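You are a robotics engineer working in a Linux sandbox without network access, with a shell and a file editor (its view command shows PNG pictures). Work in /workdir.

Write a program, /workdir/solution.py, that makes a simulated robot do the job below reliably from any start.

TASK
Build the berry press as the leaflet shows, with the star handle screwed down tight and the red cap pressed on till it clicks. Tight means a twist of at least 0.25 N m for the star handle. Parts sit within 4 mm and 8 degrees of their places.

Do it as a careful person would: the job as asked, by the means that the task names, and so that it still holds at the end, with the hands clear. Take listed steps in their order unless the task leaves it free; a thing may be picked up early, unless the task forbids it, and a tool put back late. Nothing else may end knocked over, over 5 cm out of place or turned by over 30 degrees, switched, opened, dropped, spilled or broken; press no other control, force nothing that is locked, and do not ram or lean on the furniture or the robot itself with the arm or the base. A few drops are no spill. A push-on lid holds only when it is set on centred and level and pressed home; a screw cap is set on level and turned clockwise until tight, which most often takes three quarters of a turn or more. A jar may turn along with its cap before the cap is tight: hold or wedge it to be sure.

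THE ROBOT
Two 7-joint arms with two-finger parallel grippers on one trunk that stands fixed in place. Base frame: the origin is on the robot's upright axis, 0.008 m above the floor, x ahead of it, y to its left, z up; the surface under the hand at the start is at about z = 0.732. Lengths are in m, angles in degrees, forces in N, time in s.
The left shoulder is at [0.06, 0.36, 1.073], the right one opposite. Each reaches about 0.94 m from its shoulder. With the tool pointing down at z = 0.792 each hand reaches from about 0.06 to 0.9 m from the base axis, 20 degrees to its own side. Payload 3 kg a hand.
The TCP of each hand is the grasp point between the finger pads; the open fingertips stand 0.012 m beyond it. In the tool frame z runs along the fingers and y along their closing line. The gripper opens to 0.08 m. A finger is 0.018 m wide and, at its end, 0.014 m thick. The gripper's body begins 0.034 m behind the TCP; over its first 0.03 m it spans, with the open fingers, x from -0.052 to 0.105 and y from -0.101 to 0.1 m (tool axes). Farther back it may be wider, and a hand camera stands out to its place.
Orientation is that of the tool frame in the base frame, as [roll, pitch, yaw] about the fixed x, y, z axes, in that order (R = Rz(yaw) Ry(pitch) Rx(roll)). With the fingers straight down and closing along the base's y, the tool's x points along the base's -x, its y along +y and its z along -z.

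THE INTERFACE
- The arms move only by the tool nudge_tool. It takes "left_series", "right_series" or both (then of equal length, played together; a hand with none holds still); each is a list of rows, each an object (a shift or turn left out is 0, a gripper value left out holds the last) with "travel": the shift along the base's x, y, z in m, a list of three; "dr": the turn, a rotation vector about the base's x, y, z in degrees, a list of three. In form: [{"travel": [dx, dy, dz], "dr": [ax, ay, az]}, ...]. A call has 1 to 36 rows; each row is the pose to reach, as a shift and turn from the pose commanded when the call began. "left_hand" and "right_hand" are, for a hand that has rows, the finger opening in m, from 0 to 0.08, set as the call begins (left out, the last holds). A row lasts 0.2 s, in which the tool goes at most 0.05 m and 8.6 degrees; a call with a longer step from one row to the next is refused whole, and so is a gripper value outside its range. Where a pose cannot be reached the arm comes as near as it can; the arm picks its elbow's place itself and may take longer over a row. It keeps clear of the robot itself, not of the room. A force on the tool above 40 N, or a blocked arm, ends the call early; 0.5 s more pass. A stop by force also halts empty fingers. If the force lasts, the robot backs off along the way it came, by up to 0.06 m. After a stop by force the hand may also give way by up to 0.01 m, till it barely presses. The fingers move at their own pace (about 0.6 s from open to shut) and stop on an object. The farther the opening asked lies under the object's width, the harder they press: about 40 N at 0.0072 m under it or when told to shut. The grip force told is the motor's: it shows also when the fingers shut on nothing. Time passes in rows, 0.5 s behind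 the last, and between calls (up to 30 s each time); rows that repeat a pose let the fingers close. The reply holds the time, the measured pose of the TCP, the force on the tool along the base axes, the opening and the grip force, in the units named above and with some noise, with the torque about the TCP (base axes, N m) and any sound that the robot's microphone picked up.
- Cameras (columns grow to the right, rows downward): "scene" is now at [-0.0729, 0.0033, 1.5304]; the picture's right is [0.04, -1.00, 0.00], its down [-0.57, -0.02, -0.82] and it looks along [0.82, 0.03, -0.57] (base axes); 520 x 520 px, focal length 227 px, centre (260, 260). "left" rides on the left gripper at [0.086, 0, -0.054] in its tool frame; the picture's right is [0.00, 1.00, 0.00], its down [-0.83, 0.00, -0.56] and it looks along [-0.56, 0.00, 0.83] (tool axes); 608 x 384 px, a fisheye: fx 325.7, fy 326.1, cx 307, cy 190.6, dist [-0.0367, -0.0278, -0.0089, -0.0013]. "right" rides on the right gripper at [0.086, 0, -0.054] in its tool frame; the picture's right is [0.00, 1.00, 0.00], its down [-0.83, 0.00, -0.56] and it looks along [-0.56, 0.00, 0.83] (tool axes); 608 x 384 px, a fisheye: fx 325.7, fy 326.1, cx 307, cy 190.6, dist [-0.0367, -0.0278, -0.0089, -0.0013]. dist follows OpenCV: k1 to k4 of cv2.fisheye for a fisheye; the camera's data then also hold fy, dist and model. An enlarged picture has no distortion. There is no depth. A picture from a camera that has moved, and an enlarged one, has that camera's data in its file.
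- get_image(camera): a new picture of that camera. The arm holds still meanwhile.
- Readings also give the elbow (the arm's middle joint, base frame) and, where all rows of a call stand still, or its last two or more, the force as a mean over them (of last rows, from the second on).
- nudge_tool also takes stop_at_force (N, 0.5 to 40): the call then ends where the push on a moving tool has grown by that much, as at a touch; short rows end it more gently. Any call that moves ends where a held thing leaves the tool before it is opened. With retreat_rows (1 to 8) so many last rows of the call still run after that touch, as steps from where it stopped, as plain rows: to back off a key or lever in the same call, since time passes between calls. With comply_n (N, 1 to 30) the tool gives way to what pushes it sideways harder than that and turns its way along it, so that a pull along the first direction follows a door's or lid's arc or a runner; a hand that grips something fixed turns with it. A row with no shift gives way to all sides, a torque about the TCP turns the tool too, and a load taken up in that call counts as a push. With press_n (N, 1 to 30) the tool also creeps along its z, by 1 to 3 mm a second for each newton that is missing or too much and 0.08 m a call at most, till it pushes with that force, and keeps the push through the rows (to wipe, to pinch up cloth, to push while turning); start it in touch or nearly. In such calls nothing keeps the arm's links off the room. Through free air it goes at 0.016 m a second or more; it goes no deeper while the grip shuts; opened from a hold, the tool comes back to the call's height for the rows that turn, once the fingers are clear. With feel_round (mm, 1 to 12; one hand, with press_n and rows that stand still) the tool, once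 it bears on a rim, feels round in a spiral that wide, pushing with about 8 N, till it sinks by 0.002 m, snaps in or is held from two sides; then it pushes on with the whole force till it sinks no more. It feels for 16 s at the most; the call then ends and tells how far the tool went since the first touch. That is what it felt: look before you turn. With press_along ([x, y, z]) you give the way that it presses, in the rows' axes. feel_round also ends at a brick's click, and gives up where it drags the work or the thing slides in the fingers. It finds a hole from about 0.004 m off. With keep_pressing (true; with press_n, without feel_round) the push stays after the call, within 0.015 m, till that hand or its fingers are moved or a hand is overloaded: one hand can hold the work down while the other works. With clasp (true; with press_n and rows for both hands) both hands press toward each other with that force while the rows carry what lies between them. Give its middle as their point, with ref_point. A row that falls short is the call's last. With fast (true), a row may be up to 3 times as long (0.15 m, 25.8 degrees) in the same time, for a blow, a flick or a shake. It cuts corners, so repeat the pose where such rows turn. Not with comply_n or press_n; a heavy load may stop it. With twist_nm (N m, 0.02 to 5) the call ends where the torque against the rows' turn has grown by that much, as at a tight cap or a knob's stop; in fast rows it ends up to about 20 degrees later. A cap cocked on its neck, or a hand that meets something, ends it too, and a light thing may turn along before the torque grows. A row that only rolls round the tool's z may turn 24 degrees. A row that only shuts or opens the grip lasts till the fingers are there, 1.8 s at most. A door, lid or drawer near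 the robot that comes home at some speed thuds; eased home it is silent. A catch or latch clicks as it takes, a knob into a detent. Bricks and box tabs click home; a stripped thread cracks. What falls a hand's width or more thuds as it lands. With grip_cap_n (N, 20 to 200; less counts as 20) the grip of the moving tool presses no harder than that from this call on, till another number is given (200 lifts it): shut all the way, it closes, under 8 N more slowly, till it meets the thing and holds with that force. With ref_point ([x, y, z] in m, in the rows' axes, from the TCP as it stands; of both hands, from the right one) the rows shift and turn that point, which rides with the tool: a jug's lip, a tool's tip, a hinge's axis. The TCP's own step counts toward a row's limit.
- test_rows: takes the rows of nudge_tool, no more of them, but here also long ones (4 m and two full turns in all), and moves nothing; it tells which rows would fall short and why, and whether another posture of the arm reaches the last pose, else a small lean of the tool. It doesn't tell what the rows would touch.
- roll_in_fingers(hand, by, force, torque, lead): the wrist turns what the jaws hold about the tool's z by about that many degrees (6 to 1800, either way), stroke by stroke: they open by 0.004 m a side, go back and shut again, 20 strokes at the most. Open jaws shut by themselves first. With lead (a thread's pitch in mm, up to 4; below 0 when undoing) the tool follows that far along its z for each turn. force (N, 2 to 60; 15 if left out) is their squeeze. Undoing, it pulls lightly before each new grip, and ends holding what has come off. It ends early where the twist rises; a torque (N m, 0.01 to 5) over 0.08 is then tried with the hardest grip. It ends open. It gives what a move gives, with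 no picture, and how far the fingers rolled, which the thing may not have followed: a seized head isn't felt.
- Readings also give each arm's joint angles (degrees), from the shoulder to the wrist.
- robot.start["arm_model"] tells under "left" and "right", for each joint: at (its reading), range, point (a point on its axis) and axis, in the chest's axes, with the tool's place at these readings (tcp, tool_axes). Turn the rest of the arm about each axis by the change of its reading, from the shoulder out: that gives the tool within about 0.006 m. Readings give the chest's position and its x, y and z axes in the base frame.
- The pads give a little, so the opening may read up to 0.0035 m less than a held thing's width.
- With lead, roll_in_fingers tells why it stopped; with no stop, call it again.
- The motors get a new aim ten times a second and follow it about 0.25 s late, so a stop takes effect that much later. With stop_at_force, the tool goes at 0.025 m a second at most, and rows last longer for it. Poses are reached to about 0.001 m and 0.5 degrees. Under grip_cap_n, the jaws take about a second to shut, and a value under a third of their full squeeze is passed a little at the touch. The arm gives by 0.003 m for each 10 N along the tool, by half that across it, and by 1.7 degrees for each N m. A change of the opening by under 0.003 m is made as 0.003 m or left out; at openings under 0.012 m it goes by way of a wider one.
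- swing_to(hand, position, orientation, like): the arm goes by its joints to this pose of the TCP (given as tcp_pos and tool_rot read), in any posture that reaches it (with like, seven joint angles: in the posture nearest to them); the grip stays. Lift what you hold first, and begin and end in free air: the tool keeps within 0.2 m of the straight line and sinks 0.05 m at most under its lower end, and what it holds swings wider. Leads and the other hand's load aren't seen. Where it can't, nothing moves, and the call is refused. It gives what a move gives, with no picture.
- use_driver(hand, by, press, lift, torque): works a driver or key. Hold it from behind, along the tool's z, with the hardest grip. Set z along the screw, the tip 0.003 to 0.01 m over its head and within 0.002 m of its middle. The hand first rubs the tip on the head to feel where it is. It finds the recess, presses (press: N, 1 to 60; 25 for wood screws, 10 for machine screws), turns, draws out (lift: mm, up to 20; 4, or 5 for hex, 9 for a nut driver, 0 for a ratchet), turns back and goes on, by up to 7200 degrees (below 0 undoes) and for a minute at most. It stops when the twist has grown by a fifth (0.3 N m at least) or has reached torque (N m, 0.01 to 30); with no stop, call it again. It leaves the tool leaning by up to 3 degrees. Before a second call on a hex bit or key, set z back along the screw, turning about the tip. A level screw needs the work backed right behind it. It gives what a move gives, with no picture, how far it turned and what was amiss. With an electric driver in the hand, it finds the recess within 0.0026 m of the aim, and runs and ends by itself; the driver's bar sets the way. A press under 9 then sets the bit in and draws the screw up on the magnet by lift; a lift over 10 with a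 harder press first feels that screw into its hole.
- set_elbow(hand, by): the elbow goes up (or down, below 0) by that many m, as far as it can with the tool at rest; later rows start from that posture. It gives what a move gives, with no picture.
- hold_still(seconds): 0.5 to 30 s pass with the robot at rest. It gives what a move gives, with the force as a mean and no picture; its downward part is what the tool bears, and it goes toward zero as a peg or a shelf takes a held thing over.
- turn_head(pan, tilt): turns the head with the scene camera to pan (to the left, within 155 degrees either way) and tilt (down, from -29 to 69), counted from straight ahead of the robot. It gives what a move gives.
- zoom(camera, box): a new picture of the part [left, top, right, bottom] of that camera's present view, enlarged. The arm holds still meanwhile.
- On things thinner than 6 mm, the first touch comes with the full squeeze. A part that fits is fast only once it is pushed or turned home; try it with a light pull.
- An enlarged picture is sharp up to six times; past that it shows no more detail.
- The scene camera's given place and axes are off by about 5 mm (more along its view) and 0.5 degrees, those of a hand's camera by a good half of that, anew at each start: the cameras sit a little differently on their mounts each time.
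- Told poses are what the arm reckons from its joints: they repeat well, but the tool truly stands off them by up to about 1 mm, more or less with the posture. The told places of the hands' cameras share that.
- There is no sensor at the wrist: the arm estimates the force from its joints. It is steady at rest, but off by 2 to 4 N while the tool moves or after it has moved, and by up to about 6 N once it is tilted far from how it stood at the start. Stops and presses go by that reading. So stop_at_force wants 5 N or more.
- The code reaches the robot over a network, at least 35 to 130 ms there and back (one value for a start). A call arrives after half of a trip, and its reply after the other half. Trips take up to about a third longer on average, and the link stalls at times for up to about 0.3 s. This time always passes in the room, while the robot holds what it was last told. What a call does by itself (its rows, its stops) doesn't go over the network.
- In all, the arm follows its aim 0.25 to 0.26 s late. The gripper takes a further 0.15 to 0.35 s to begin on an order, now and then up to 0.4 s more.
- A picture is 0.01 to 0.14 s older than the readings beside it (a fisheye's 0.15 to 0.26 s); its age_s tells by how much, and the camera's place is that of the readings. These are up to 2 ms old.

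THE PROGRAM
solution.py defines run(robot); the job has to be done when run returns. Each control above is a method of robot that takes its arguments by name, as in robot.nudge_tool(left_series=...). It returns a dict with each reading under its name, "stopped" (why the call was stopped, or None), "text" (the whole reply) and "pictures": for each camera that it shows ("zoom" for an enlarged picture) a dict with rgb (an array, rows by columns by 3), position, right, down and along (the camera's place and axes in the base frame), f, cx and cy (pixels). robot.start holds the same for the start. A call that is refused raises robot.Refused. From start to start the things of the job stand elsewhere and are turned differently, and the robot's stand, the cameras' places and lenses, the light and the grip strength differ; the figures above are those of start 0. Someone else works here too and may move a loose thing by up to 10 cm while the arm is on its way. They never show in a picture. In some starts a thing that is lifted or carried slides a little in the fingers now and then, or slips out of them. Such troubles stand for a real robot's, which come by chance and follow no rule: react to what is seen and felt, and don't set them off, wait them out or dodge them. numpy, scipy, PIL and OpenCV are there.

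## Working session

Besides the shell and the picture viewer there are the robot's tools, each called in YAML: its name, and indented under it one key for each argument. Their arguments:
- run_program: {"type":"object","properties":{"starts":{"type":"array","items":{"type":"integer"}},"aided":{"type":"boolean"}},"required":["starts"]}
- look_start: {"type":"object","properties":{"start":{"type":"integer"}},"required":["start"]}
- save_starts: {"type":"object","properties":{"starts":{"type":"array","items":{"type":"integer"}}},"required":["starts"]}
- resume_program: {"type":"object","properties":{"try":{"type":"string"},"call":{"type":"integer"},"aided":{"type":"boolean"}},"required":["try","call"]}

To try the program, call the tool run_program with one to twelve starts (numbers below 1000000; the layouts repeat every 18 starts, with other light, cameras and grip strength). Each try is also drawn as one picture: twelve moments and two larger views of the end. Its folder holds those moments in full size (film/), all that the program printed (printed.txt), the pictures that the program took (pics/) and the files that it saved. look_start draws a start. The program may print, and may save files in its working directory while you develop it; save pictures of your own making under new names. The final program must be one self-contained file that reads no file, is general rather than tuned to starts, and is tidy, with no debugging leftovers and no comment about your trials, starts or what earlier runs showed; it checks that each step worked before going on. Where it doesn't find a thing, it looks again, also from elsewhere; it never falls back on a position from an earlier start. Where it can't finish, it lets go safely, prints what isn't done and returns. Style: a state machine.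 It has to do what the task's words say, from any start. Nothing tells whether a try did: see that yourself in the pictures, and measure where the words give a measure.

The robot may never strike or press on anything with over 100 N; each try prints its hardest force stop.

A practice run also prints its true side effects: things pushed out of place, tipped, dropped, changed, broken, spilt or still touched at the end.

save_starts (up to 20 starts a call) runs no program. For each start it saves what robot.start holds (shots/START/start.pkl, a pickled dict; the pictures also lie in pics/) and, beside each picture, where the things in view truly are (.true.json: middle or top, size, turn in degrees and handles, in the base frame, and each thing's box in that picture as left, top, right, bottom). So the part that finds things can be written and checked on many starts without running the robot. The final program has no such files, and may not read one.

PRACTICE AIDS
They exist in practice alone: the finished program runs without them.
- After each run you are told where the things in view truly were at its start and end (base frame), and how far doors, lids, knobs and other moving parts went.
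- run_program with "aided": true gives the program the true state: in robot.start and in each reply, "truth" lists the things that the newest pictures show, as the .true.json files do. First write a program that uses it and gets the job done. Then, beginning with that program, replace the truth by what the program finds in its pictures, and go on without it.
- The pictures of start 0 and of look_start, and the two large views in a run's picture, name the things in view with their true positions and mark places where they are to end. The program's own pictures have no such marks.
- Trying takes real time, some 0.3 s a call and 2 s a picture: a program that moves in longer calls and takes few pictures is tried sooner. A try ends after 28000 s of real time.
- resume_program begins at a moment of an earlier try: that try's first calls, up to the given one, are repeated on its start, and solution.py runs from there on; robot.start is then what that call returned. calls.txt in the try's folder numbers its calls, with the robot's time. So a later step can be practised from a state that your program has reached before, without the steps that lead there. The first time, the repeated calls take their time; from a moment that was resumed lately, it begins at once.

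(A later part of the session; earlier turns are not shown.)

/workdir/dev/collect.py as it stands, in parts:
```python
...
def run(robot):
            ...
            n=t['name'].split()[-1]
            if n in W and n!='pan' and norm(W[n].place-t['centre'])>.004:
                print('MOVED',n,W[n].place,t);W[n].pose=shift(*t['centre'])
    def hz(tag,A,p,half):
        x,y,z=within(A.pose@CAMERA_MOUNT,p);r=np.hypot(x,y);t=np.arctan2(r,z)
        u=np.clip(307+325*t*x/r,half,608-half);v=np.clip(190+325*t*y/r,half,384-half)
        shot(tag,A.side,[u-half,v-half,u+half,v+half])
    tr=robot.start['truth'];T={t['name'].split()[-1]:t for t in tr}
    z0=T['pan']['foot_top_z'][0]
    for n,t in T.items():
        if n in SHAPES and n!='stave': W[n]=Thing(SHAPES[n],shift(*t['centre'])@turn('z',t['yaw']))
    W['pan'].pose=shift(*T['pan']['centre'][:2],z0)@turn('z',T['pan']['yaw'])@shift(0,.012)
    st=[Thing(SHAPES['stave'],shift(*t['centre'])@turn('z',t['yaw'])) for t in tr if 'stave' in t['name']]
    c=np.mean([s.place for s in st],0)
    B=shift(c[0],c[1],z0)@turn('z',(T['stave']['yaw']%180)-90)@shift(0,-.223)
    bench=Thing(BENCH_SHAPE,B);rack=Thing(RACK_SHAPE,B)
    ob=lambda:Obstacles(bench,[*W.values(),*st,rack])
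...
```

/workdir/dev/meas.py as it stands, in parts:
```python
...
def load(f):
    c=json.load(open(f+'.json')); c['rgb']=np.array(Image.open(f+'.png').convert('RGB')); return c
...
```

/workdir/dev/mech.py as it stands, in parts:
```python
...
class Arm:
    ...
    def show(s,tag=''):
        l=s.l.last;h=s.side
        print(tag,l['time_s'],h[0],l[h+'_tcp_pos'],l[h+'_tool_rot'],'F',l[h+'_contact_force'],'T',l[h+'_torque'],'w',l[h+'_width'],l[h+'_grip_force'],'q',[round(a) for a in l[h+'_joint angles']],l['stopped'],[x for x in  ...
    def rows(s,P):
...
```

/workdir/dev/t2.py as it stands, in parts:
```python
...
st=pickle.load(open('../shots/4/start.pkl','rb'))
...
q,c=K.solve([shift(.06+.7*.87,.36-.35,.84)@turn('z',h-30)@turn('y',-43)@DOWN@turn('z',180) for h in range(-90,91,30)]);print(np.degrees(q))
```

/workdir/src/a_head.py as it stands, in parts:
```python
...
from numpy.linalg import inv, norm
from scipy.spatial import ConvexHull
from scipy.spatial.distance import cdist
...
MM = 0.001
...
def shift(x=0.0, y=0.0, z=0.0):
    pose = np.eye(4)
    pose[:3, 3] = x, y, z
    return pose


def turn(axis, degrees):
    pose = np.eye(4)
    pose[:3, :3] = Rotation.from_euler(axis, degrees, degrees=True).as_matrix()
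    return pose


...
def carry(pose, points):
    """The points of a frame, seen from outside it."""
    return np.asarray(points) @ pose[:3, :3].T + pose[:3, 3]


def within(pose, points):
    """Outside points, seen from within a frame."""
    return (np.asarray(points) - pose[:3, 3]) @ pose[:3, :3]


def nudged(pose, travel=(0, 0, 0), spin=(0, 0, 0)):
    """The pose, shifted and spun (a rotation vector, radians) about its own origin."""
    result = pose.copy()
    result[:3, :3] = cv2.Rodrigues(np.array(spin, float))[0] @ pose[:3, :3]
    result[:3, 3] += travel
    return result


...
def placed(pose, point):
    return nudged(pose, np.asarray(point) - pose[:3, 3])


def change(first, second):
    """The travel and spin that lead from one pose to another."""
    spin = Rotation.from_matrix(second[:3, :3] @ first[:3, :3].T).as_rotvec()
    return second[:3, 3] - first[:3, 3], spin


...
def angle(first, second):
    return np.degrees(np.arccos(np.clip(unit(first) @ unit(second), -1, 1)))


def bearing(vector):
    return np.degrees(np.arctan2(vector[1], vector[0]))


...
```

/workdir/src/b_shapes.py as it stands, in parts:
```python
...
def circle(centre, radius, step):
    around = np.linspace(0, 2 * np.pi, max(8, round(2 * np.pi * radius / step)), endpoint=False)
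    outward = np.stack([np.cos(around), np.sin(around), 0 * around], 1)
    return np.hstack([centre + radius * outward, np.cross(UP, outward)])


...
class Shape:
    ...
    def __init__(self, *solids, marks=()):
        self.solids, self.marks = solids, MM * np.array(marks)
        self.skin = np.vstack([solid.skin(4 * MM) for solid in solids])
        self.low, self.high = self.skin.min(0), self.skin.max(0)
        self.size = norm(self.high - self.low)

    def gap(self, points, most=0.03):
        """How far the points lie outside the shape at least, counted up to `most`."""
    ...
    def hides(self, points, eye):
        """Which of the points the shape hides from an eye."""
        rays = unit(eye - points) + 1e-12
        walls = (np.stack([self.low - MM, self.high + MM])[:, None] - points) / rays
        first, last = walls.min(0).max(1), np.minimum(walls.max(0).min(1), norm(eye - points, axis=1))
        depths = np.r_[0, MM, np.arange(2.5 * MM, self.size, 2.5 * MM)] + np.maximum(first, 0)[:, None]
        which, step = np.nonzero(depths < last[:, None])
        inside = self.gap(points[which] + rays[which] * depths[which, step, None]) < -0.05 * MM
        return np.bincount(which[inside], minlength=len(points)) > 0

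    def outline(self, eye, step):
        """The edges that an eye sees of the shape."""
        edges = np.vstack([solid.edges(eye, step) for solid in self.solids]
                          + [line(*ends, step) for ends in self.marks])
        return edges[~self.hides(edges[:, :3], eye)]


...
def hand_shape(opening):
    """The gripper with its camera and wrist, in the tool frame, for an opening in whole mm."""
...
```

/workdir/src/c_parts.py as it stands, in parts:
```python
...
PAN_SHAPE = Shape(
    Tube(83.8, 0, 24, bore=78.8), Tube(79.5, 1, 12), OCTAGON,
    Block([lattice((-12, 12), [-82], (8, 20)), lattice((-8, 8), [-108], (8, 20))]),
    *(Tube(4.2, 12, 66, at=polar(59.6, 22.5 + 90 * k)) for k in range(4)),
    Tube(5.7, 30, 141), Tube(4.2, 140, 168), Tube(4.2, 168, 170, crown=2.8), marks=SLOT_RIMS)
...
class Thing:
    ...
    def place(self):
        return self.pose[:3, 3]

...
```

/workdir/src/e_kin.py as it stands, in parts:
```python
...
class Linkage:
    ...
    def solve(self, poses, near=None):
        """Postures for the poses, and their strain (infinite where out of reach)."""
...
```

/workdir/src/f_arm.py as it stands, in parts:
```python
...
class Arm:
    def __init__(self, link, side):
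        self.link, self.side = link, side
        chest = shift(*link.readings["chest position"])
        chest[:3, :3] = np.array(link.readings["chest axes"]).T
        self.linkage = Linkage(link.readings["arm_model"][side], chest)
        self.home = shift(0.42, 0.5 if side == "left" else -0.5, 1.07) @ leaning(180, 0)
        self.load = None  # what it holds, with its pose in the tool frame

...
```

```bash
cd /workdir && cat > src/d_vision.py <<'E'
# -------------------------------------------------------------------- seeing

DIRECTIONS = 12


class View:
    """The edges in one picture, and the camera that took it.

    The mount's pose is how far the camera truly stands off its told place.
    """

    def __init__(self, picture, mount, hand=None):
        self.mount, self.hand, self.rgb = mount, hand, picture["rgb"]
        self.told = shift(*picture["position"])
        axes = np.array([picture[axis] for axis in ("right", "down", "along")])
        self.told[:3, :3] = Rotation.from_matrix(axes.T).as_matrix()
        self.focal = np.array([picture["f"], picture.get("fy", picture["f"])])
        self.centre = np.array([picture["cx"], picture["cy"]]) - 0.5
        self.bend = picture.get("dist")
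        self.corner = np.array(self.rgb.shape[1::-1]) - 1
        self.spots, slants = self.find_edges()
        self.tree = KDTree(self.features(self.spots, slants))
        self.distances = np.empty((DIRECTIONS, *self.rgb.shape[:2]), np.uint8)
        for index, layer in enumerate(self.distances):
            columns, rows = self.spots[np.cos(2 * (slants - np.pi * index / DIRECTIONS)) > 0.83].T
            layer[:] = 1
            layer[rows, columns] = 0
            layer[:] = cv2.convertScaleAbs(cv2.distanceTransform(layer, cv2.DIST_L2, 3), alpha=4)
            layer[[0, -1]] = layer[:, [0, -1]] = 255

    def find_edges(self):
        """The pixels on edges, and each edge's slant."""
        image = cv2.GaussianBlur(self.rgb.astype(np.float32), (0, 0), 0.9)
        gain = 200 / np.sqrt(cv2.blur(image, (15, 15)) + 15)
        across, down = ((cv2.Sobel(image, -1, *order) * gain / 8).astype(np.int16) for order in ((1, 0), (0, 1)))
        grain = np.median(np.hypot(across[::3, ::3], down[::3, ::3]).max(2))
        least = max(2.5 * grain, 18)
        rows, columns = np.nonzero(cv2.Canny(across, down, least, 1.7 * least, L2gradient=True))
        slopes = across[rows, columns] + 1j * down[rows, columns]
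        return np.stack([columns, rows], 1), np.angle(-(slopes ** 2).sum(1)) / 2

    @staticmethod
    def features(pixels, slants):
        return np.column_stack([pixels, 3 * np.cos(2 * slants), 3 * np.sin(2 * slants)])

    @property
    def pose(self):
        return self.told @ self.mount.pose

    @property
    def eye(self):
        return self.pose[:3, 3]

    def scale(self, point):
        """Pixels to the metre at a point."""
        return self.focal[0] / norm(point - self.eye, axis=-1)

    def project(self, points):
        points = within(self.pose, points)
        if self.bend is None:
            return points[..., :2] / points[..., 2:] * self.focal + self.centre
        out = np.hypot(points[..., :1], points[..., 1:2]) + 1e-12
        off = np.minimum(np.arctan2(out, points[..., 2:]), 1.2)
        return points[..., :2] * (off / out * np.polyval([*self.bend[::-1], 1], off * off)) * self.focal + self.centre

    def shows(self, points):
        pixels = self.project(points)
        return ((pixels > 3) & (pixels < self.corner - 3)).all(1) & (angle(points - self.eye, self.pose[:3, 2]) < 57)

    def edges(self, thing, others):
        """The edges of a thing that the picture should show, in the thing's frame."""
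        edges = thing.shape.outline(within(thing.pose, self.eye), thing.shape.step)
        points = carry(thing.pose, edges[:, :3])
        shown = self.shows(points)
        for other in [*others, self.hand]:
            if other not in (thing, None):
                shown[shown] = ~other.hides(points[shown], self.eye)
        return edges[shown]

    def draw(self, edges, poses):
        """Where the edges come to lie in the picture for each pose, and their slants."""
        turned = poses[:, :3, :3].transpose(0, 2, 1)
        points = edges[:, :3] @ turned + poses[:, None, :3, 3]
        pixels = self.project(points)
        along = self.project(points + 0.1 * MM * edges[:, 3:] @ turned) - pixels
        return pixels, np.arctan2(along[..., 1], along[..., 0])

    def likeness(self, edges, poses, slack):
        """For each pose, the share of the edges that lie on the picture's, give or take the slack."""
        if not len(edges):
            return np.zeros(len(poses))
        pixels, slants = self.draw(edges[::len(edges) // 120 + 1], poses)
        columns, rows = np.clip(pixels + 0.5, 0, self.corner).astype(int).T
        layers = np.rint(slants.T * (DIRECTIONS / np.pi)).astype(int) % DIRECTIONS
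        worth = np.exp(-(np.arange(256) / 4 / (1 + slack * self.scale(poses[0, :3, 3]))) ** 2)
        return worth[self.distances[layers, rows, columns]].mean(0)

    def misses(self, edges, pose, slack):
        """The edges' points that have a match, their miss in pixels, and how a shift would change it."""
        (pixels,), (slants,) = self.draw(edges, pose[None])
        points = carry(pose, edges[:, :3])
        far, nearest = self.tree.query(self.features(pixels, slants))
        found = far < 1.2 + slack * self.scale(points)
        points, pixels = points[found], pixels[found]
        normals = np.stack([-np.sin(slants), np.cos(slants)], 1)[found]
        moved = (self.project(points[:, None] + 1e-5 * np.eye(3)) - pixels[:, None]) / 1e-5
        return points, ((self.spots[nearest[found]] - pixels) * normals).sum(1), (moved @ normals[..., None])[..., 0]


class Doubt:
    """How far a thing may be off its pose: in mm along and degrees about the axes of a frame."""

    def __init__(self, thing, travel, spin, frame=None):
        self.thing, self.start, self.off = thing, thing.pose, np.zeros(6)
        self.frame = shift(*thing.place) if frame is None else frame
        self.spread = np.r_[np.multiply(travel, [MM] * 3), np.radians(spin) * np.ones(3)]

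    def poses(self, offs):
        steps = offs * self.spread
        motions = np.tile(np.eye(4), (len(steps), 1, 1))
        motions[:, :3, :3], motions[:, :3, 3] = Rotation.from_rotvec(steps[:, 3:]).as_matrix(), steps[:, :3]
        return self.frame @ motions @ inv(self.frame) @ self.start

    def settle(self, off):
        self.off, self.thing.pose = off, self.poses(off[None])[0]

    def slopes(self, frame, points, pulls):
        pulls = pulls @ frame[:3, :3]
        return np.hstack([pulls, np.cross(within(frame, points), pulls)]) * self.spread


def scatter(doubt, views, others):
    """Try many poses within the doubt, ever closer round the best ones."""
    chance, thing = np.random.default_rng(0), doubt.thing
    reach = doubt.spread[:3].max() + doubt.spread[3:].max() * thing.shape.size / 4
    best, width = np.zeros((30, 6)), 1.0
    while width == 1 or width * reach > 0.8 * MM:
        offs = np.vstack([best, np.repeat(best, 20, 0) + width * chance.normal(size=(600, 6))])
        poses = doubt.poses(offs)
        scores = np.mean([view.likeness(view.edges(thing, others), poses, width * reach / 4) for view in views], 0)
        best = offs[np.argsort(0.002 * (offs ** 2).sum(1) - scores)[:30]]
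        doubt.settle(best[0])
        width *= 0.6


def refine(doubts, views, others):
    """Least squares on the edges, for things and camera mounts alike."""
    mounts = [view.mount for view in views]
    pairs = [(view, doubt.thing) for view in views for doubt in doubts if doubt.thing not in mounts]
    for count, slack in enumerate(MM * np.array([2, 1.5, 1, 1, 0.7, 0.7, 0.5, 0.5])):
        if count % 4 == 0:
            outlines = [view.edges(thing, others) for view, thing in pairs]
        slopes, wanted = [np.eye(6 * len(doubts))], [-doubt.off for doubt in doubts]
        for (view, thing), edges in zip(pairs, outlines):
            points, misses, pulls = view.misses(edges, thing.pose, slack)
            weights = 0.4 / np.hypot(1, 2 * misses / (1 + slack * view.scale(points)))
            pulls = pulls * weights[:, None]
            slopes.append(np.hstack([doubt.slopes(doubt.frame, points, pulls) if doubt.thing is thing
                                     else doubt.slopes(view.pose, points, -pulls) * (doubt.thing is view.mount)
                                     for doubt in doubts]))
            wanted.append(misses * weights)
        steps = np.linalg.lstsq(np.vstack(slopes), np.concatenate(wanted))[0]
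        for doubt, step in zip(doubts, steps.reshape(-1, 6)):
            doubt.settle(doubt.off + step)


def agreement(thing, views, others):
    """The share of a thing's edges that the pictures bear out; the worst picture counts."""
    shares = []
    for view in views:
        edges = view.edges(thing, others)
        shares.append(len(view.misses(edges, thing.pose, 0.5 * MM)[0]) / max(len(edges), 40))
    return min(shares)


def fit(doubt, views, others):
    """Move a thing to where the pictures show it, and tell how well they do."""
    scatter(doubt, views, others)
    refine([doubt], views, others)
    return agreement(doubt.thing, views, others)


def likely_poses(view, shape, rests, spots, count):
    """The most promising poses for a shape that lies in one of its rests on one of the spots."""
    poses, scores = [], []
    cells = np.unique(np.floor(spots[:, :2] / 0.2), axis=0, return_inverse=True)[1]
    for rest, cell in product(rests, np.unique(cells)):
        batch = np.tile(rest, (np.sum(cells == cell), 1, 1))
        batch[:, :3, 3] += spots[cells == cell]
        edges = shape.outline(within(batch.mean(0), view.eye), 2 * shape.step)
        poses.append(batch)
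        scores.append(view.likeness(edges, batch, 2 * MM + shape.size / 100))
    poses, scores = np.vstack(poses), np.concatenate(scores)
    for _ in range(count):
        best = poses[scores.argmax()]
        yield best
        scores[norm((poses - best)[:, :2, 3], axis=1) < 0.015] = -1


E
python - <<'E'
s=open('/workdir/src/a_head.py').read()
s=s.replace("import ConvexHull","import ConvexHull, KDTree")
open('/workdir/src/a_head.py','w').write(s)
s=open('/workdir/src/b_shapes.py').read()
s=s.replace("        self.size = norm(self.high - self.low)\n","        self.size = norm(self.high - self.low)\n        self.step = min(MM + self.size / 80, 8 * MM)\n")
open('/workdir/src/b_shapes.py','w').write(s)
E
cat > dev/data.py <<'E'
import pickle,glob,time,sys,os
from PIL import Image
for f in ('a_head','b_shapes','c_parts','d_vision','e_kin','f_arm'): exec(compile(open(f'/workdir/src/{f}.py').read(),f,'exec'))
np.set_printoptions(suppress=True,linewidth=200,precision=2)
class Run:
    def __init__(s,d):
        s.d=d;s.log=pickle.load(open(d+'/log.pkl','rb'))
        fs=sorted(f for f in glob.glob(d+'/pics/*.png') if '/000_' not in f);assert len(fs)==len(s.log),(len(fs),len(s.log))
        for l,f in zip(s.log,fs): l['file']=f
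        s.mounts={k:Thing(None,np.eye(4)) for k in('scene','left','right')}
        s.T={};s.st={}
        for l in s.log:
            for t in l['truth']:
                n=t['name'].split()[-1];s.T[n]=t
                if n=='stave': s.st[tuple(t['centre'])]=t
        s.st=list(s.st.values())
        t=s.T['pan'];s.z0=t['foot_top_z'][0]
        s.pan=shift(*t['centre'][:2],s.z0)@turn('z',t['yaw'])@shift(0,.012)
        c=np.mean([t['centre'] for t in s.st[:8]],0)
        d=np.array(s.st[3]['centre'])+s.st[7]['centre']-np.array(s.st[0]['centre'])-s.st[4]['centre']
        s.board=shift(c[0],c[1],s.z0)@turn('z',bearing(d)-90)@shift(0,-.223)
    def true(s,n):
        t=s.T[n] if isinstance(n,str) else s.st[n]
        return shift(*t['centre'])@turn('z',t['yaw'])
    def pic(s,l): return dict(l['pic'],rgb=np.array(Image.open(l['file']).convert('RGB')))
    def views(s,tag):
        out=[]
        for l in s.log:
            if l['tag']==tag:
                h=l['cam'];r=l['rd']
                out.append(View(s.pic(l),s.mounts[h],Thing(hand_shape(round(r[h+'_width']*1000)),shift(*r[h+'_tcp_pos'])@turn('xyz',r[h+'_tool_rot']))))
        return out
    def mosaic_pic(s):
        T=[l for l in s.log if l['tag'].startswith('tile')];rows={}
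        for l in T: rows.setdefault(l['tag'].split()[1],[]).append(s.pic(l)['rgb'])
        return dict(T[0]['pic'],rgb=np.vstack([np.hstack(r) for r in rows.values()]))
    def mosaic(s): return View(s.mosaic_pic(),s.mounts['scene'])
def overlay(v,things,others=(),size=380,crop=True):
    P=np.vstack([v.project(t.skin) for t in things]);c=(P.min(0)+P.max(0))/2;h=np.ptp(P,axis=0).max()*.6+6
    k=size/(2*h);M=np.array([[k,0,size/2-k*c[0]],[0,k,size/2-k*c[1]]])
    im=cv2.warpAffine(v.rgb,M,(size,size),flags=cv2.INTER_CUBIC)
    for u in (v.spots*k+M[:,2]).round().astype(int):
        if 0<=u[0]<size and 0<=u[1]<size: im[u[1],u[0]]=(0,255,255)
    for t in things:
        e=v.edges(t,others)
        if not len(e): continue
        for u in v.project(carry(t.pose,e[:,:3])): cv2.circle(im,tuple((u*k+M[:,2]).round().astype(int).tolist()),1,(255,0,0),-1)
        for u in v.project(v.misses(e,t.pose,.0005)[0]): cv2.circle(im,tuple((u*k+M[:,2]).round().astype(int).tolist()),1,(0,0,255),-1)
    return im if v.hand is None else im[::-1,::-1].copy()
def sheet(ims,cols,out='/workdir/a.png'):
    ims=list(ims)
    while len(ims)%cols: ims.append(ims[0]*0)
    Image.fromarray(np.vstack([np.hstack(ims[i:i+cols]) for i in range(0,len(ims),cols)])).save(out)
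def err(a,b):
    t,r=change(b,a);return np.r_[t*1000,np.degrees(r)].round(1)
RUNS=['/workdir/runs/013_start1']+sorted(glob.glob('/workdir/runs/014_*'),key=lambda d:int(d.split('start')[1]))
E
cat > dev/t1.py <<'E'
from data import *
ims=[];out={}
for d in RUNS:
    r=Run(d);t=time.time();V=r.views('pan')
    pan=Thing(PAN_SHAPE,nudged(r.pan,[.004,-.003,.005]))
    P=[];q=[]
    for v in V:
        p=Thing(PAN_SHAPE,pan.pose);q.append(fit(Doubt(p,6,(.3,.3,2)),[v],[]));P.append(p.pose)
    pan.pose=placed(P[0],np.mean(P,0)[:3,3])
    D=[Doubt(pan,5,(.05,.05,2))]+[Doubt(r.mounts[h],3,.3) for h in('left','right')]
    refine(D,V,[]);refine(D,V,[])
    print(d[-7:],np.round(q,2),np.round([agreement(pan,[v],[]) for v in V],2),err(pan.pose,r.pan),[err(r.mounts[h].pose,np.eye(4)) for h in('left','right')],round(time.time()-t,1))
    out[d]=(pan.pose,{k:m.pose for k,m in r.mounts.items()})
    if len(ims)<6: ims+=[overlay(V[i],[pan],size=520) for i in(0,4)]
pickle.dump(out,open('cal.pkl','wb'))
sheet(ims,3)
E
cd dev && python t1.py | sed 's/array//g'
```

```text
Traceback (most recent call last):
  File "/workdir/dev/t1.py", line 4, in <module>
    r=Run(d);t=time.time();V=r.views('pan')
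                             ~~~~~~~^^^^^^^
  File "/workdir/dev/data.py", line 31, in views
    out.append(View(s.pic(l),s.mounts[h],Thing(hand_shape(round(r[h+'_width']*1000)),shift(*r[h+'_tcp_pos'])@turn('xyz',r[h+'_tool_rot']))))
                                                                ~^^^^^^^^^^^^
KeyError: 'left_width'
```

View /workdir/a.png

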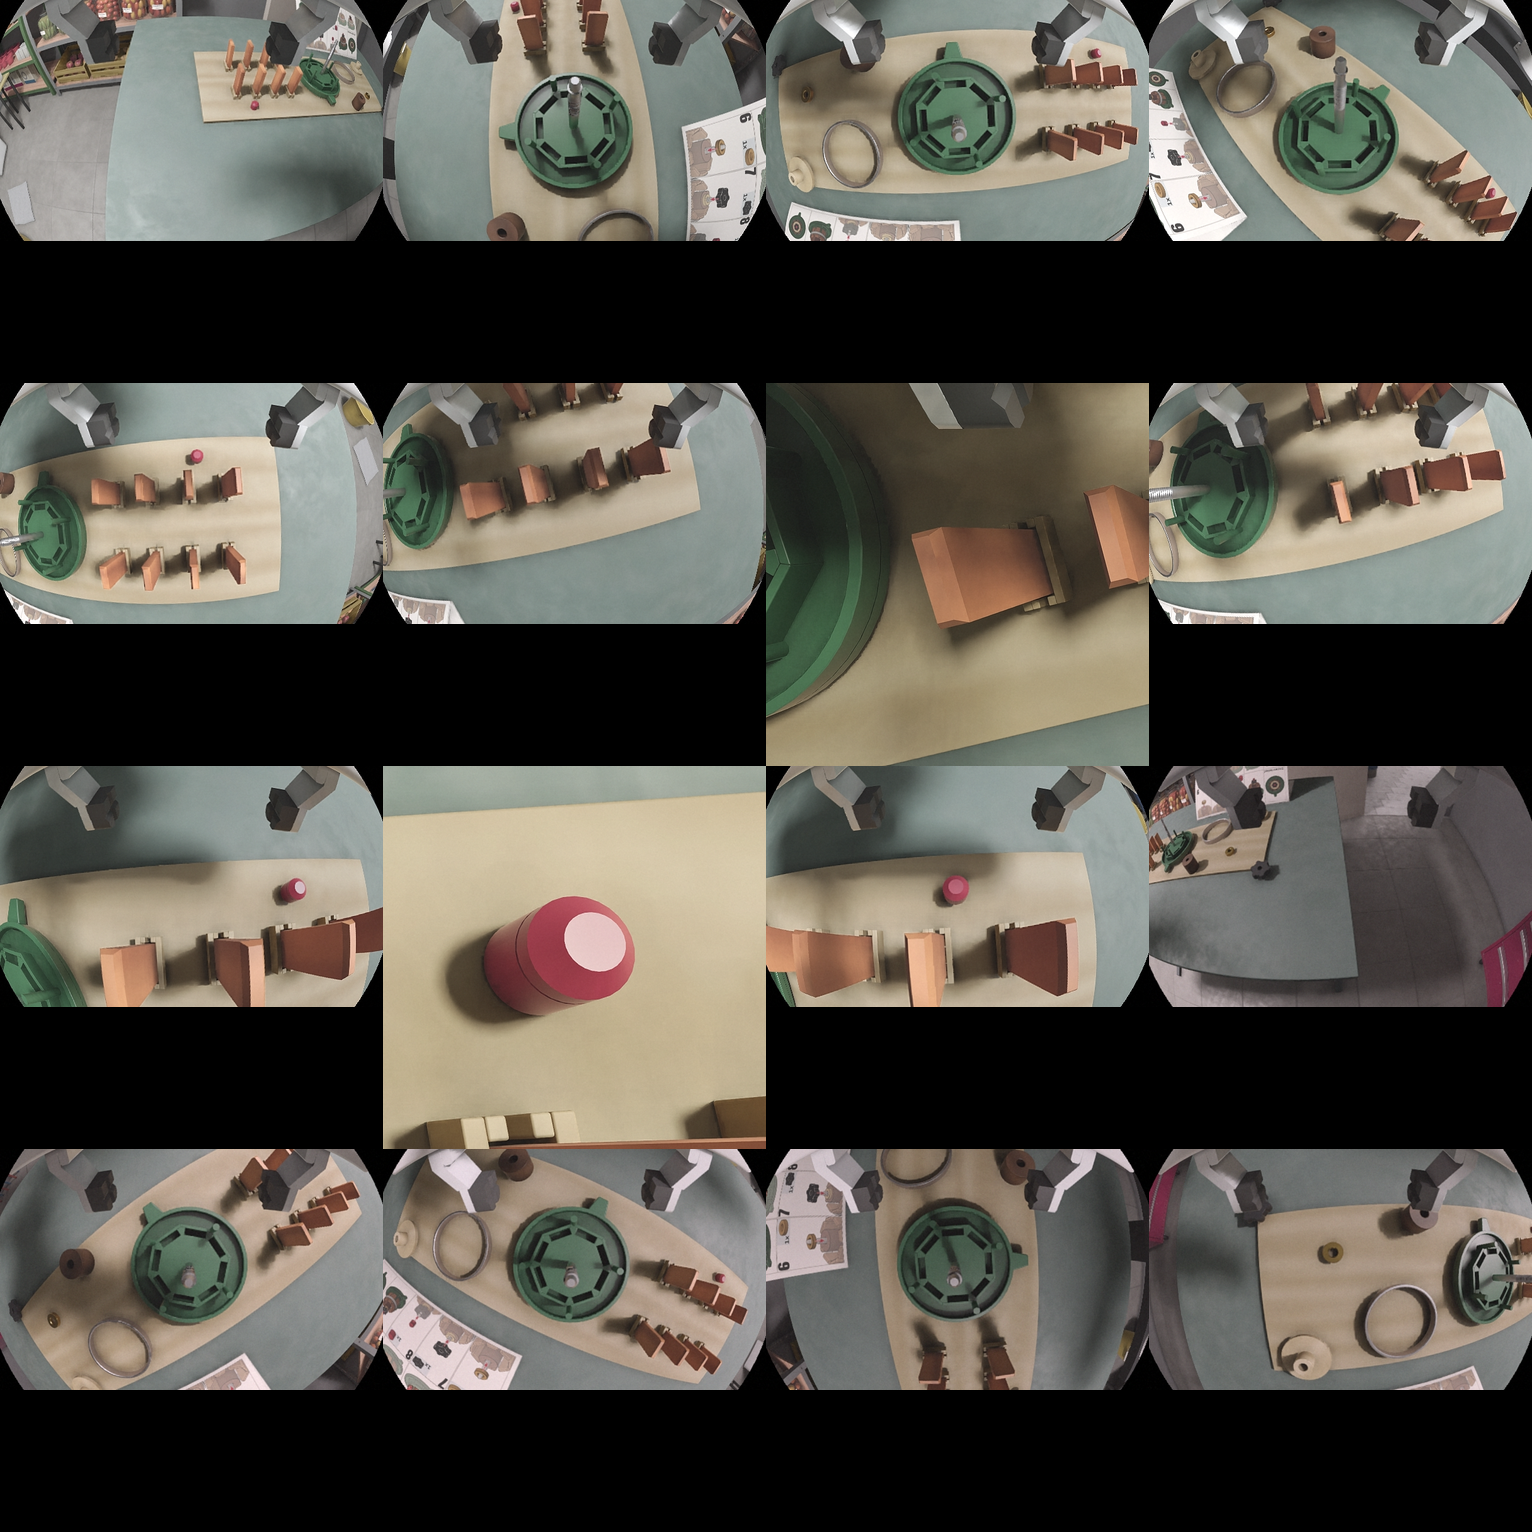

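```bash
cd /workdir/dev && sed -i "s|Thing(hand_shape(round(r\[h+'_width'\]\*1000)),shift(\*r\[h+'_tcp_pos'\])@turn('xyz',r\[h+'_tool_rot'\]))))|Thing(hand_shape(80))));out[-1].hand.pose=out[-1].pose@inv(CAMERA_MOUNT)|" data.py && python t1.py | sed 's/array//g'
```

```text
_start1 [0.87 0.9  0.89 0.82 0.86 0.86] [0.85 0.9  0.87 0.81 0.86 0.87] [ 0.4  0.3 -0.5  0.   0.1  0.3] [([ 2.5, -1.3,  5.3, -0. , -0.2, -0.3]), ([-1.3, -2.9, -1.2, -0.1, -0.1,  0.1])] 5.4
_start2 [0.84 0.81 0.87 0.84 0.85 0.83] [0.44 0.58 0.49 0.84 0.86 0.82] [ 0.  -1.3 -0.5  0.   0.   0.4] [([-1.2, -0.9,  0.7,  0. ,  0. ,  0.1]), ([-0.7, -0.5,  7.7,  0.1,  0.1, -0. ])] 3.9
_start4 [0.73 0.82 0.83 0.82 0.85 0.88] [0.76 0.82 0.83 0.48 0.53 0.56] [ 0.4 -0.1 -0.3 -0.  -0.1 -0.3] [([ 0.7, -1.6, -0.2, -0.2,  0.1,  0.1]), ([0., 0., 0., 0., 0., 0.])] 3.5
_start5 [0.83 0.88 0.88 0.84 0.82 0.83] [0.82 0.88 0.88 0.46 0.5  0.5 ] [ 0.3 -0.3 -0.2  0.   0.  -0.2] [([ 1.1,  1.7,  1.3, -0.1, -0.2,  0. ]), ([0., 0., 0., 0., 0., 0.])] 4.7
_start6 [0.81 0.85 0.86 0.81 0.89 0.84] [0.78 0.36 0.24 0.34 0.67 0.33] [-4.4 -0.4  0.4  0.   0.2  0.1] [([-1.4, -0.5, -0.1,  0. , -0.1, -0. ]), ([0., 0., 0., 0., 0., 0.])] 4.0
_start7 [0.83 0.88 0.85 0.85 0.83 0.85] [0.84 0.87 0.87 0.38 0.84 0.36] [ 0.6 -0.5 -5.7  0.  -0.1 -0.2] [([-0.3,  2.6,  4. , -0.1, -0. , -0. ]), ([-0.8, -2.4,  4.8,  0.2, -0.1,  0.1])] 4.1
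_start8 [0.8  0.79 0.84 0.86 0.84 0.86] [0.79 0.76 0.83 0.61 0.46 0.76] [-0.2 -0.5 -1.4 -0.1  0.  -0.3] [([ 2.9,  1.5,  0.6, -0. ,  0.1, -0. ]), ([0., 0., 0., 0., 0., 0.])] 4.3
_start9 [0.79 0.83 0.91 0.79 0.85 0.79] [0.79 0.82 0.87 0.46 0.51 0.43] [ 0.6 -0.9 -1.  -0.  -0.1  0.1] [([ 1. , -1.6,  2.5, -0. ,  0. ,  0.1]), ([0., 0., 0., 0., 0., 0.])] 4.1
start10 [0.77 0.79 0.79 0.81 0.84 0.84] [0.74 0.79 0.79 0.83 0.86 0.86] [-0.3  0.3 -0.4 -0.1 -0.   0.1] [([ 1.3, -2. , -1.2, -0.2,  0.1,  0.1]), ([-2.4, -1.2,  4.6, -0.2,  0.3, -0.1])] 5.6
start12 [0.83 0.86 0.86 0.86 0.84 0.85] [0.83 0.84 0.86 0.85 0.85 0.83] [ 0.7  0.1 -0.3  0.  -0.1  0.4] [([-1.5, -0.3,  3.9, -0.2,  0.2,  0.1]), ([-2.1,  2. ,  4. , -0.1,  0.2,  0. ])] 6.4
start13 [0.84 0.86 0.89 0.82 0.85 0.86] [0.84 0.86 0.86 0.61 0.45 0.4 ] [ 1.1 -0.7 -0.1 -0.  -0.1 -0.3] [([ 1.3,  0.4,  1.9, -0. ,  0.1, -0. ]), ([0., 0., 0., 0., 0., 0.])] 4.5
start14 [0.84 0.85 0.87 0.78 0.86 0.78] [0.85 0.86 0.88 0.43 0.45 0.44] [ 0.1  0.2  0.1 -0.   0.  -0.2] [([ 1.3, -1.5,  4.6, -0.1,  0.2, -0.2]), ([ 1.3, -1. ,  1.9, -0. , -0.1,  0.1])] 4.0
start47 [0.8  0.85 0.83 0.83 0.86 0.86] [0.83 0.83 0.79 0.54 0.5  0.52] [ 0.7  0.7  0.2  0.1 -0.   0.3] [([ 0.6,  1.4,  0.3, -0. , -0. , -0. ]), ([0., 0., 0., 0., 0., 0.])] 4.1
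```

```bash
cd /workdir/dev && cat > t0.py <<'E'
from data import *
r=Run(RUNS[2]);V=r.views('pan')
for v in V:
    p=Thing(PAN_SHAPE,r.pan);q=fit(Doubt(p,6,(.3,.3,2)),[v],[]);print(q,err(p.pose,r.pan),v.mount is r.mounts['right'], (r.pan-p.pose)[:3,3]@v.pose[:3,:3]*1000)
pan=Thing(PAN_SHAPE,r.pan)
D=[Doubt(pan,5,(.05,.05,2))]+[Doubt(r.mounts[h],3,.3) for h in('left','right')]
for i in range(3):
    refine(D,V,[]);print([d.off for d in D])
E
python t0.py
```

```text
0.7286135693215339 [ 1.6  0.7 -0.2 -0.  -0.1 -0.2] False [ 1.63 -0.76 -0.14]
0.8075801749271136 [-0.2  1.4 -1.   0.1 -0.2 -0.2] False [ 1.4  -0.34 -0.93]
0.8128834355828221 [-0.8  0.8 -0.1  0.2 -0.1 -0.2] False [ 1.11 -0.3  -0.15]
0.8214285714285714 [ 0.4  1.7 -5.6  0.  -0.1 -0.2] True [ 1.66 -1.08 -5.55]
0.848314606741573 [-0.6  1.3 -5.5  0.2 -0.2 -0. ] True [ 1.5  -0.41 -5.44]
0.8805970149253731 [-0.9 -0.  -5.8  0.2  0.  -0.3] True [ 0.86 -0.61 -5.78]
[array([ 0.06,  0.01, -0.04,  0.12, -0.13, -0.11]), array([ 0.16, -0.53, -0.11, -0.64,  0.56,  0.05]), array([0., 0., 0., 0., 0., 0.])]
[array([ 0.06, -0.  , -0.05,  0.2 , -0.23, -0.11]), array([ 0.12, -0.79, -0.08, -1.15,  0.65,  0.02]), array([0., 0., 0., 0., 0., 0.])]
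[array([ 0.06, -0.  , -0.05,  0.19, -0.25, -0.1 ]), array([ 0.14, -0.87, -0.07, -1.3 ,  0.61,  0.02]), array([0., 0., 0., 0., 0., 0.])]
```

```bash
cd /workdir/dev && cat > t0.py <<'E'
from data import *
r=Run(RUNS[2]);V=r.views('pan')
pan=Thing(PAN_SHAPE,r.pan)
D=[Doubt(pan,5,(.05,.05,2))]+[Doubt(r.mounts[h],3,.3) for h in('left','right')]
o=np.linalg.lstsq
def f(A,b):
    x=o(A,b);print(A.shape,abs(A).sum(0)[-6:],x[2],x[0][-6:],np.linalg.solve(A.T@A,A.T@b)[-6:]);return x
np.linalg.lstsq=f
refine(D,V,[])
E
python t0.py
```

```text
(1883, 18) [755.64 685.29 171.52 323.07 344.53  37.3 ] 18 [ 0.09 -0.22 -0.58 -0.29  0.13 -0.03] [ 0.09 -0.22 -0.58 -0.29  0.13 -0.03]
(1843, 18) [753.46 691.35 171.79 328.75 346.83  36.55] 18 [-0.03 -0.14 -0.77 -0.04  0.4  -0.12] [-0.03 -0.14 -0.77 -0.04  0.4  -0.12]
(1773, 18) [764.22 698.   178.88 336.64 357.61  34.78] 18 [ 0.04 -0.11 -0.22 -0.1   0.05 -0.04] [ 0.04 -0.11 -0.22 -0.1   0.05 -0.04]
(1781, 18) [786.69 715.6  183.47 346.05 368.97  35.54] 18 [ 0.03 -0.09 -0.12 -0.13  0.   -0.  ] [ 0.03 -0.09 -0.12 -0.13  0.   -0.  ]
(1347, 18) [1. 1. 1. 1. 1. 1.] 18 [-0.13  0.56  1.7   0.56 -0.58  0.19] [-0.13  0.56  1.7   0.56 -0.58  0.19]
(1350, 18) [1. 1. 1. 1. 1. 1.] 18 [ 0.  0.  0.  0.  0. -0.] [ 0.  0.  0.  0.  0. -0.]
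(1291, 18) [1. 1. 1. 1. 1. 1.] 18 [0. 0. 0. 0. 0. 0.] [0. 0. 0. 0. 0. 0.]
(1293, 18) [1. 1. 1. 1. 1. 1.] 18 [0. 0. 0. 0. 0. 0.] [0. 0. 0. 0. 0. 0.]
```

```bash
cd /workdir/dev && python - <<'E'
s=open('/workdir/src/b_shapes.py').read()
s=s.replace("norm(eye - points, axis=1))","norm(eye - points, axis=1) - 0.03)")
open('/workdir/src/b_shapes.py','w').write(s)
s=open('/workdir/src/d_vision.py').read()
s=s.replace('''def likely_poses(''','''def calibrate(thing, views, others):
    """Find an upright thing and the cameras' mounts together, from views all round it."""
    mounts = list(dict.fromkeys(view.mount for view in views))
    slopes, wanted = [0.1 * np.eye(3 * len(mounts), 3 * len(mounts) + 3)], [np.zeros(3 * len(mounts))]
    for view in views:
        fit(Doubt(thing, 7, (0.01, 0.01, 2)), [view], others)
        slopes.append(np.hstack([-view.pose[:3, :3] * (mount is view.mount) for mount in mounts] + [np.eye(3)]))
        wanted.append(thing.place)
    *offsets, place = np.linalg.lstsq(np.vstack(slopes), np.concatenate(wanted))[0].reshape(-1, 3)
    thing.pose = placed(thing.pose, place)
    for mount, offset in zip(mounts, offsets):
        mount.pose = mount.pose @ shift(*offset)
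    refine([Doubt(thing, 5, (0.01, 0.01, 2))] + [Doubt(mount, 4, 0.4) for mount in mounts], views, others)
    return agreement(thing, views, others)


def likely_poses(''')
open('/workdir/src/d_vision.py','w').write(s)
E
cat > t1.py <<'E'
from data import *
ims=[];out={}
for d in RUNS:
    r=Run(d);t=time.time();V=[r.mosaic()]+r.views('pan')
    pan=Thing(PAN_SHAPE,nudged(r.pan,[.004,-.003,.005]))
    calibrate(pan,V,[])
    print(d[-7:],np.round([agreement(pan,[v],[]) for v in V],2),err(pan.pose,r.pan)[[0,1,2,5]],*[err(r.mounts[h].pose,np.eye(4)) for h in('scene','left','right')],round(time.time()-t,1))
    out[d]=(pan.pose,{k:m.pose for k,m in r.mounts.items()})
    if len(ims)<6: ims+=[overlay(V[i],[pan],size=520) for i in(0,1,5)]
pickle.dump(out,open('cal.pkl','wb'))
sheet(ims,3)
E
python t1.py
```

```text
_start1 [0.86 0.85 0.9  0.87 0.81 0.85 0.87] [ 0.6  0.3 -0.7  0.5] [ 1.7 -8.  -1.7  0.1  0.1  0.4] [ 2.4 -1.2  5.5  0.  -0.1 -0.5] [-1.6 -2.7 -1.  -0.  -0.  -0. ] 4.3
_start2 [0.82 0.84 0.84 0.84 0.85 0.84 0.82] [-0.3 -1.  -1.3  0.3] [ -4.1 -10.4 -11.    0.1  -0.   -0.2] [-2.8 -1.2 -4.4  0.2  0.1  0. ] [-1.  -0.3  8.2  0.1  0.1 -0. ] 4.6
_start4 [0.82 0.76 0.83 0.82 0.85 0.84 0.87] [ 0.3  0.3  0.4 -0.1] [ 2.4 -7.  -6.4  0.1  0.   0.3] [ 0.4 -1.4 -1.  -0.2  0.2 -0. ] [ 0.8 -2.3 -6.  -0.3  0.1 -0.1] 4.4
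_start5 [0.83 0.83 0.88 0.85 0.83 0.84 0.83] [ 0.5 -0.3 -0.7  0. ] [ 4.8 -4.1 -9.2  0.   0.1 -0. ] [ 1.1  1.5  1.9 -0.1 -0.2 -0.1] [-0.5  0.3 -7.3 -0.  -0.   0. ] 4.8
_start6 [0.82 0.82 0.85 0.84 0.83 0.87 0.83] [-0.2  0.  -0.9  0.3] [ 5.8 -9.3 -2.6  0.1  0.1 -0.1] [-5.3 -1.5  3.  -0.2 -0.1 -0.2] [-0.1 -1.7 -2.9  0.2  0.4  0.1] 6.0
_start7 [0.84 0.82 0.87 0.85 0.83 0.85 0.84] [ 1.  -0.2 -0.1  0.1] [ 5.  -2.7 -8.7  0.   0.1  0.3] [-0.7  2.6 -1.3  0.   0.  -0.2] [-2.  -3.8 -0.3  0.2  0.1 -0.1] 6.9
_start8 [0.79 0.78 0.8  0.82 0.85 0.86 0.86] [-0.1 -0.7 -0.9 -0.1] [ 3.2  3.  -8.8  0.   0.   0.1] [ 3.   0.9  0.1 -0.2  0.1 -0. ] [-0.4  2.1 -3.3 -0.  -0.  -0.1] 7.6
_start9 [0.87 0.78 0.82 0.88 0.79 0.85 0.79] [ 0.6 -0.8 -0.3  0.2] [ 3.4  7.2 -7.2 -0.1 -0.   0.2] [ 0.8 -1.5  2.  -0.   0.   0.1] [-1.3 -0.6 -7.7 -0.2  0.1 -0.1] 6.2
start10 [0.84 0.74 0.79 0.82 0.82 0.86 0.85] [-0.3  0.5 -0.5  0.2] [ 2.6  2.4  3.2  0.   0.  -0.1] [ 1.6 -2.8 -1.3 -0.4 -0.   0.2] [-2.4 -1.3  4.8 -0.2  0.3 -0.2] 8.9
start12 [0.85 0.83 0.84 0.86 0.85 0.85 0.83] [ 0.6  0.1 -0.4  0.3] [-0.7 -3.4  3.   0.1 -0.  -0.3] [-1.7 -0.6  4.1 -0.3  0.2  0.2] [-2.   2.   4.1 -0.1  0.2  0.1] 9.8
start13 [0.82 0.82 0.87 0.86 0.81 0.83 0.82] [ 0.7 -0.4  1.  -0.1] [-0.5 -0.3  1.1 -0.   0.   0. ] [ 1.2  0.8  1.1 -0.   0.1 -0.1] [ 0.3  0.3 -5.8 -0.3  0.2  0.1] 4.8
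start14 [0.85 0.83 0.85 0.87 0.79 0.86 0.78] [-0.1  0.5  0.  -0.1] [-2.1  3.3 -1.2 -0.   0.1  0.1] [ 1.1 -1.5  4.7 -0.1  0.3 -0.3] [ 1.6 -1.3 -5.8 -0.   0.3 -0.2] 9.1
start47 [0.82 0.8  0.84 0.84 0.83 0.87 0.87] [0.4 0.6 2.6 0.5] [ 2.5  3.7  5.8 -0.1  0.1 -0.4] [ 0.1  1.1 -2.2 -0.1  0.1 -0.2] [-1.4  1.5 -5.3 -0.1  0.2  0.2] 5.6
```

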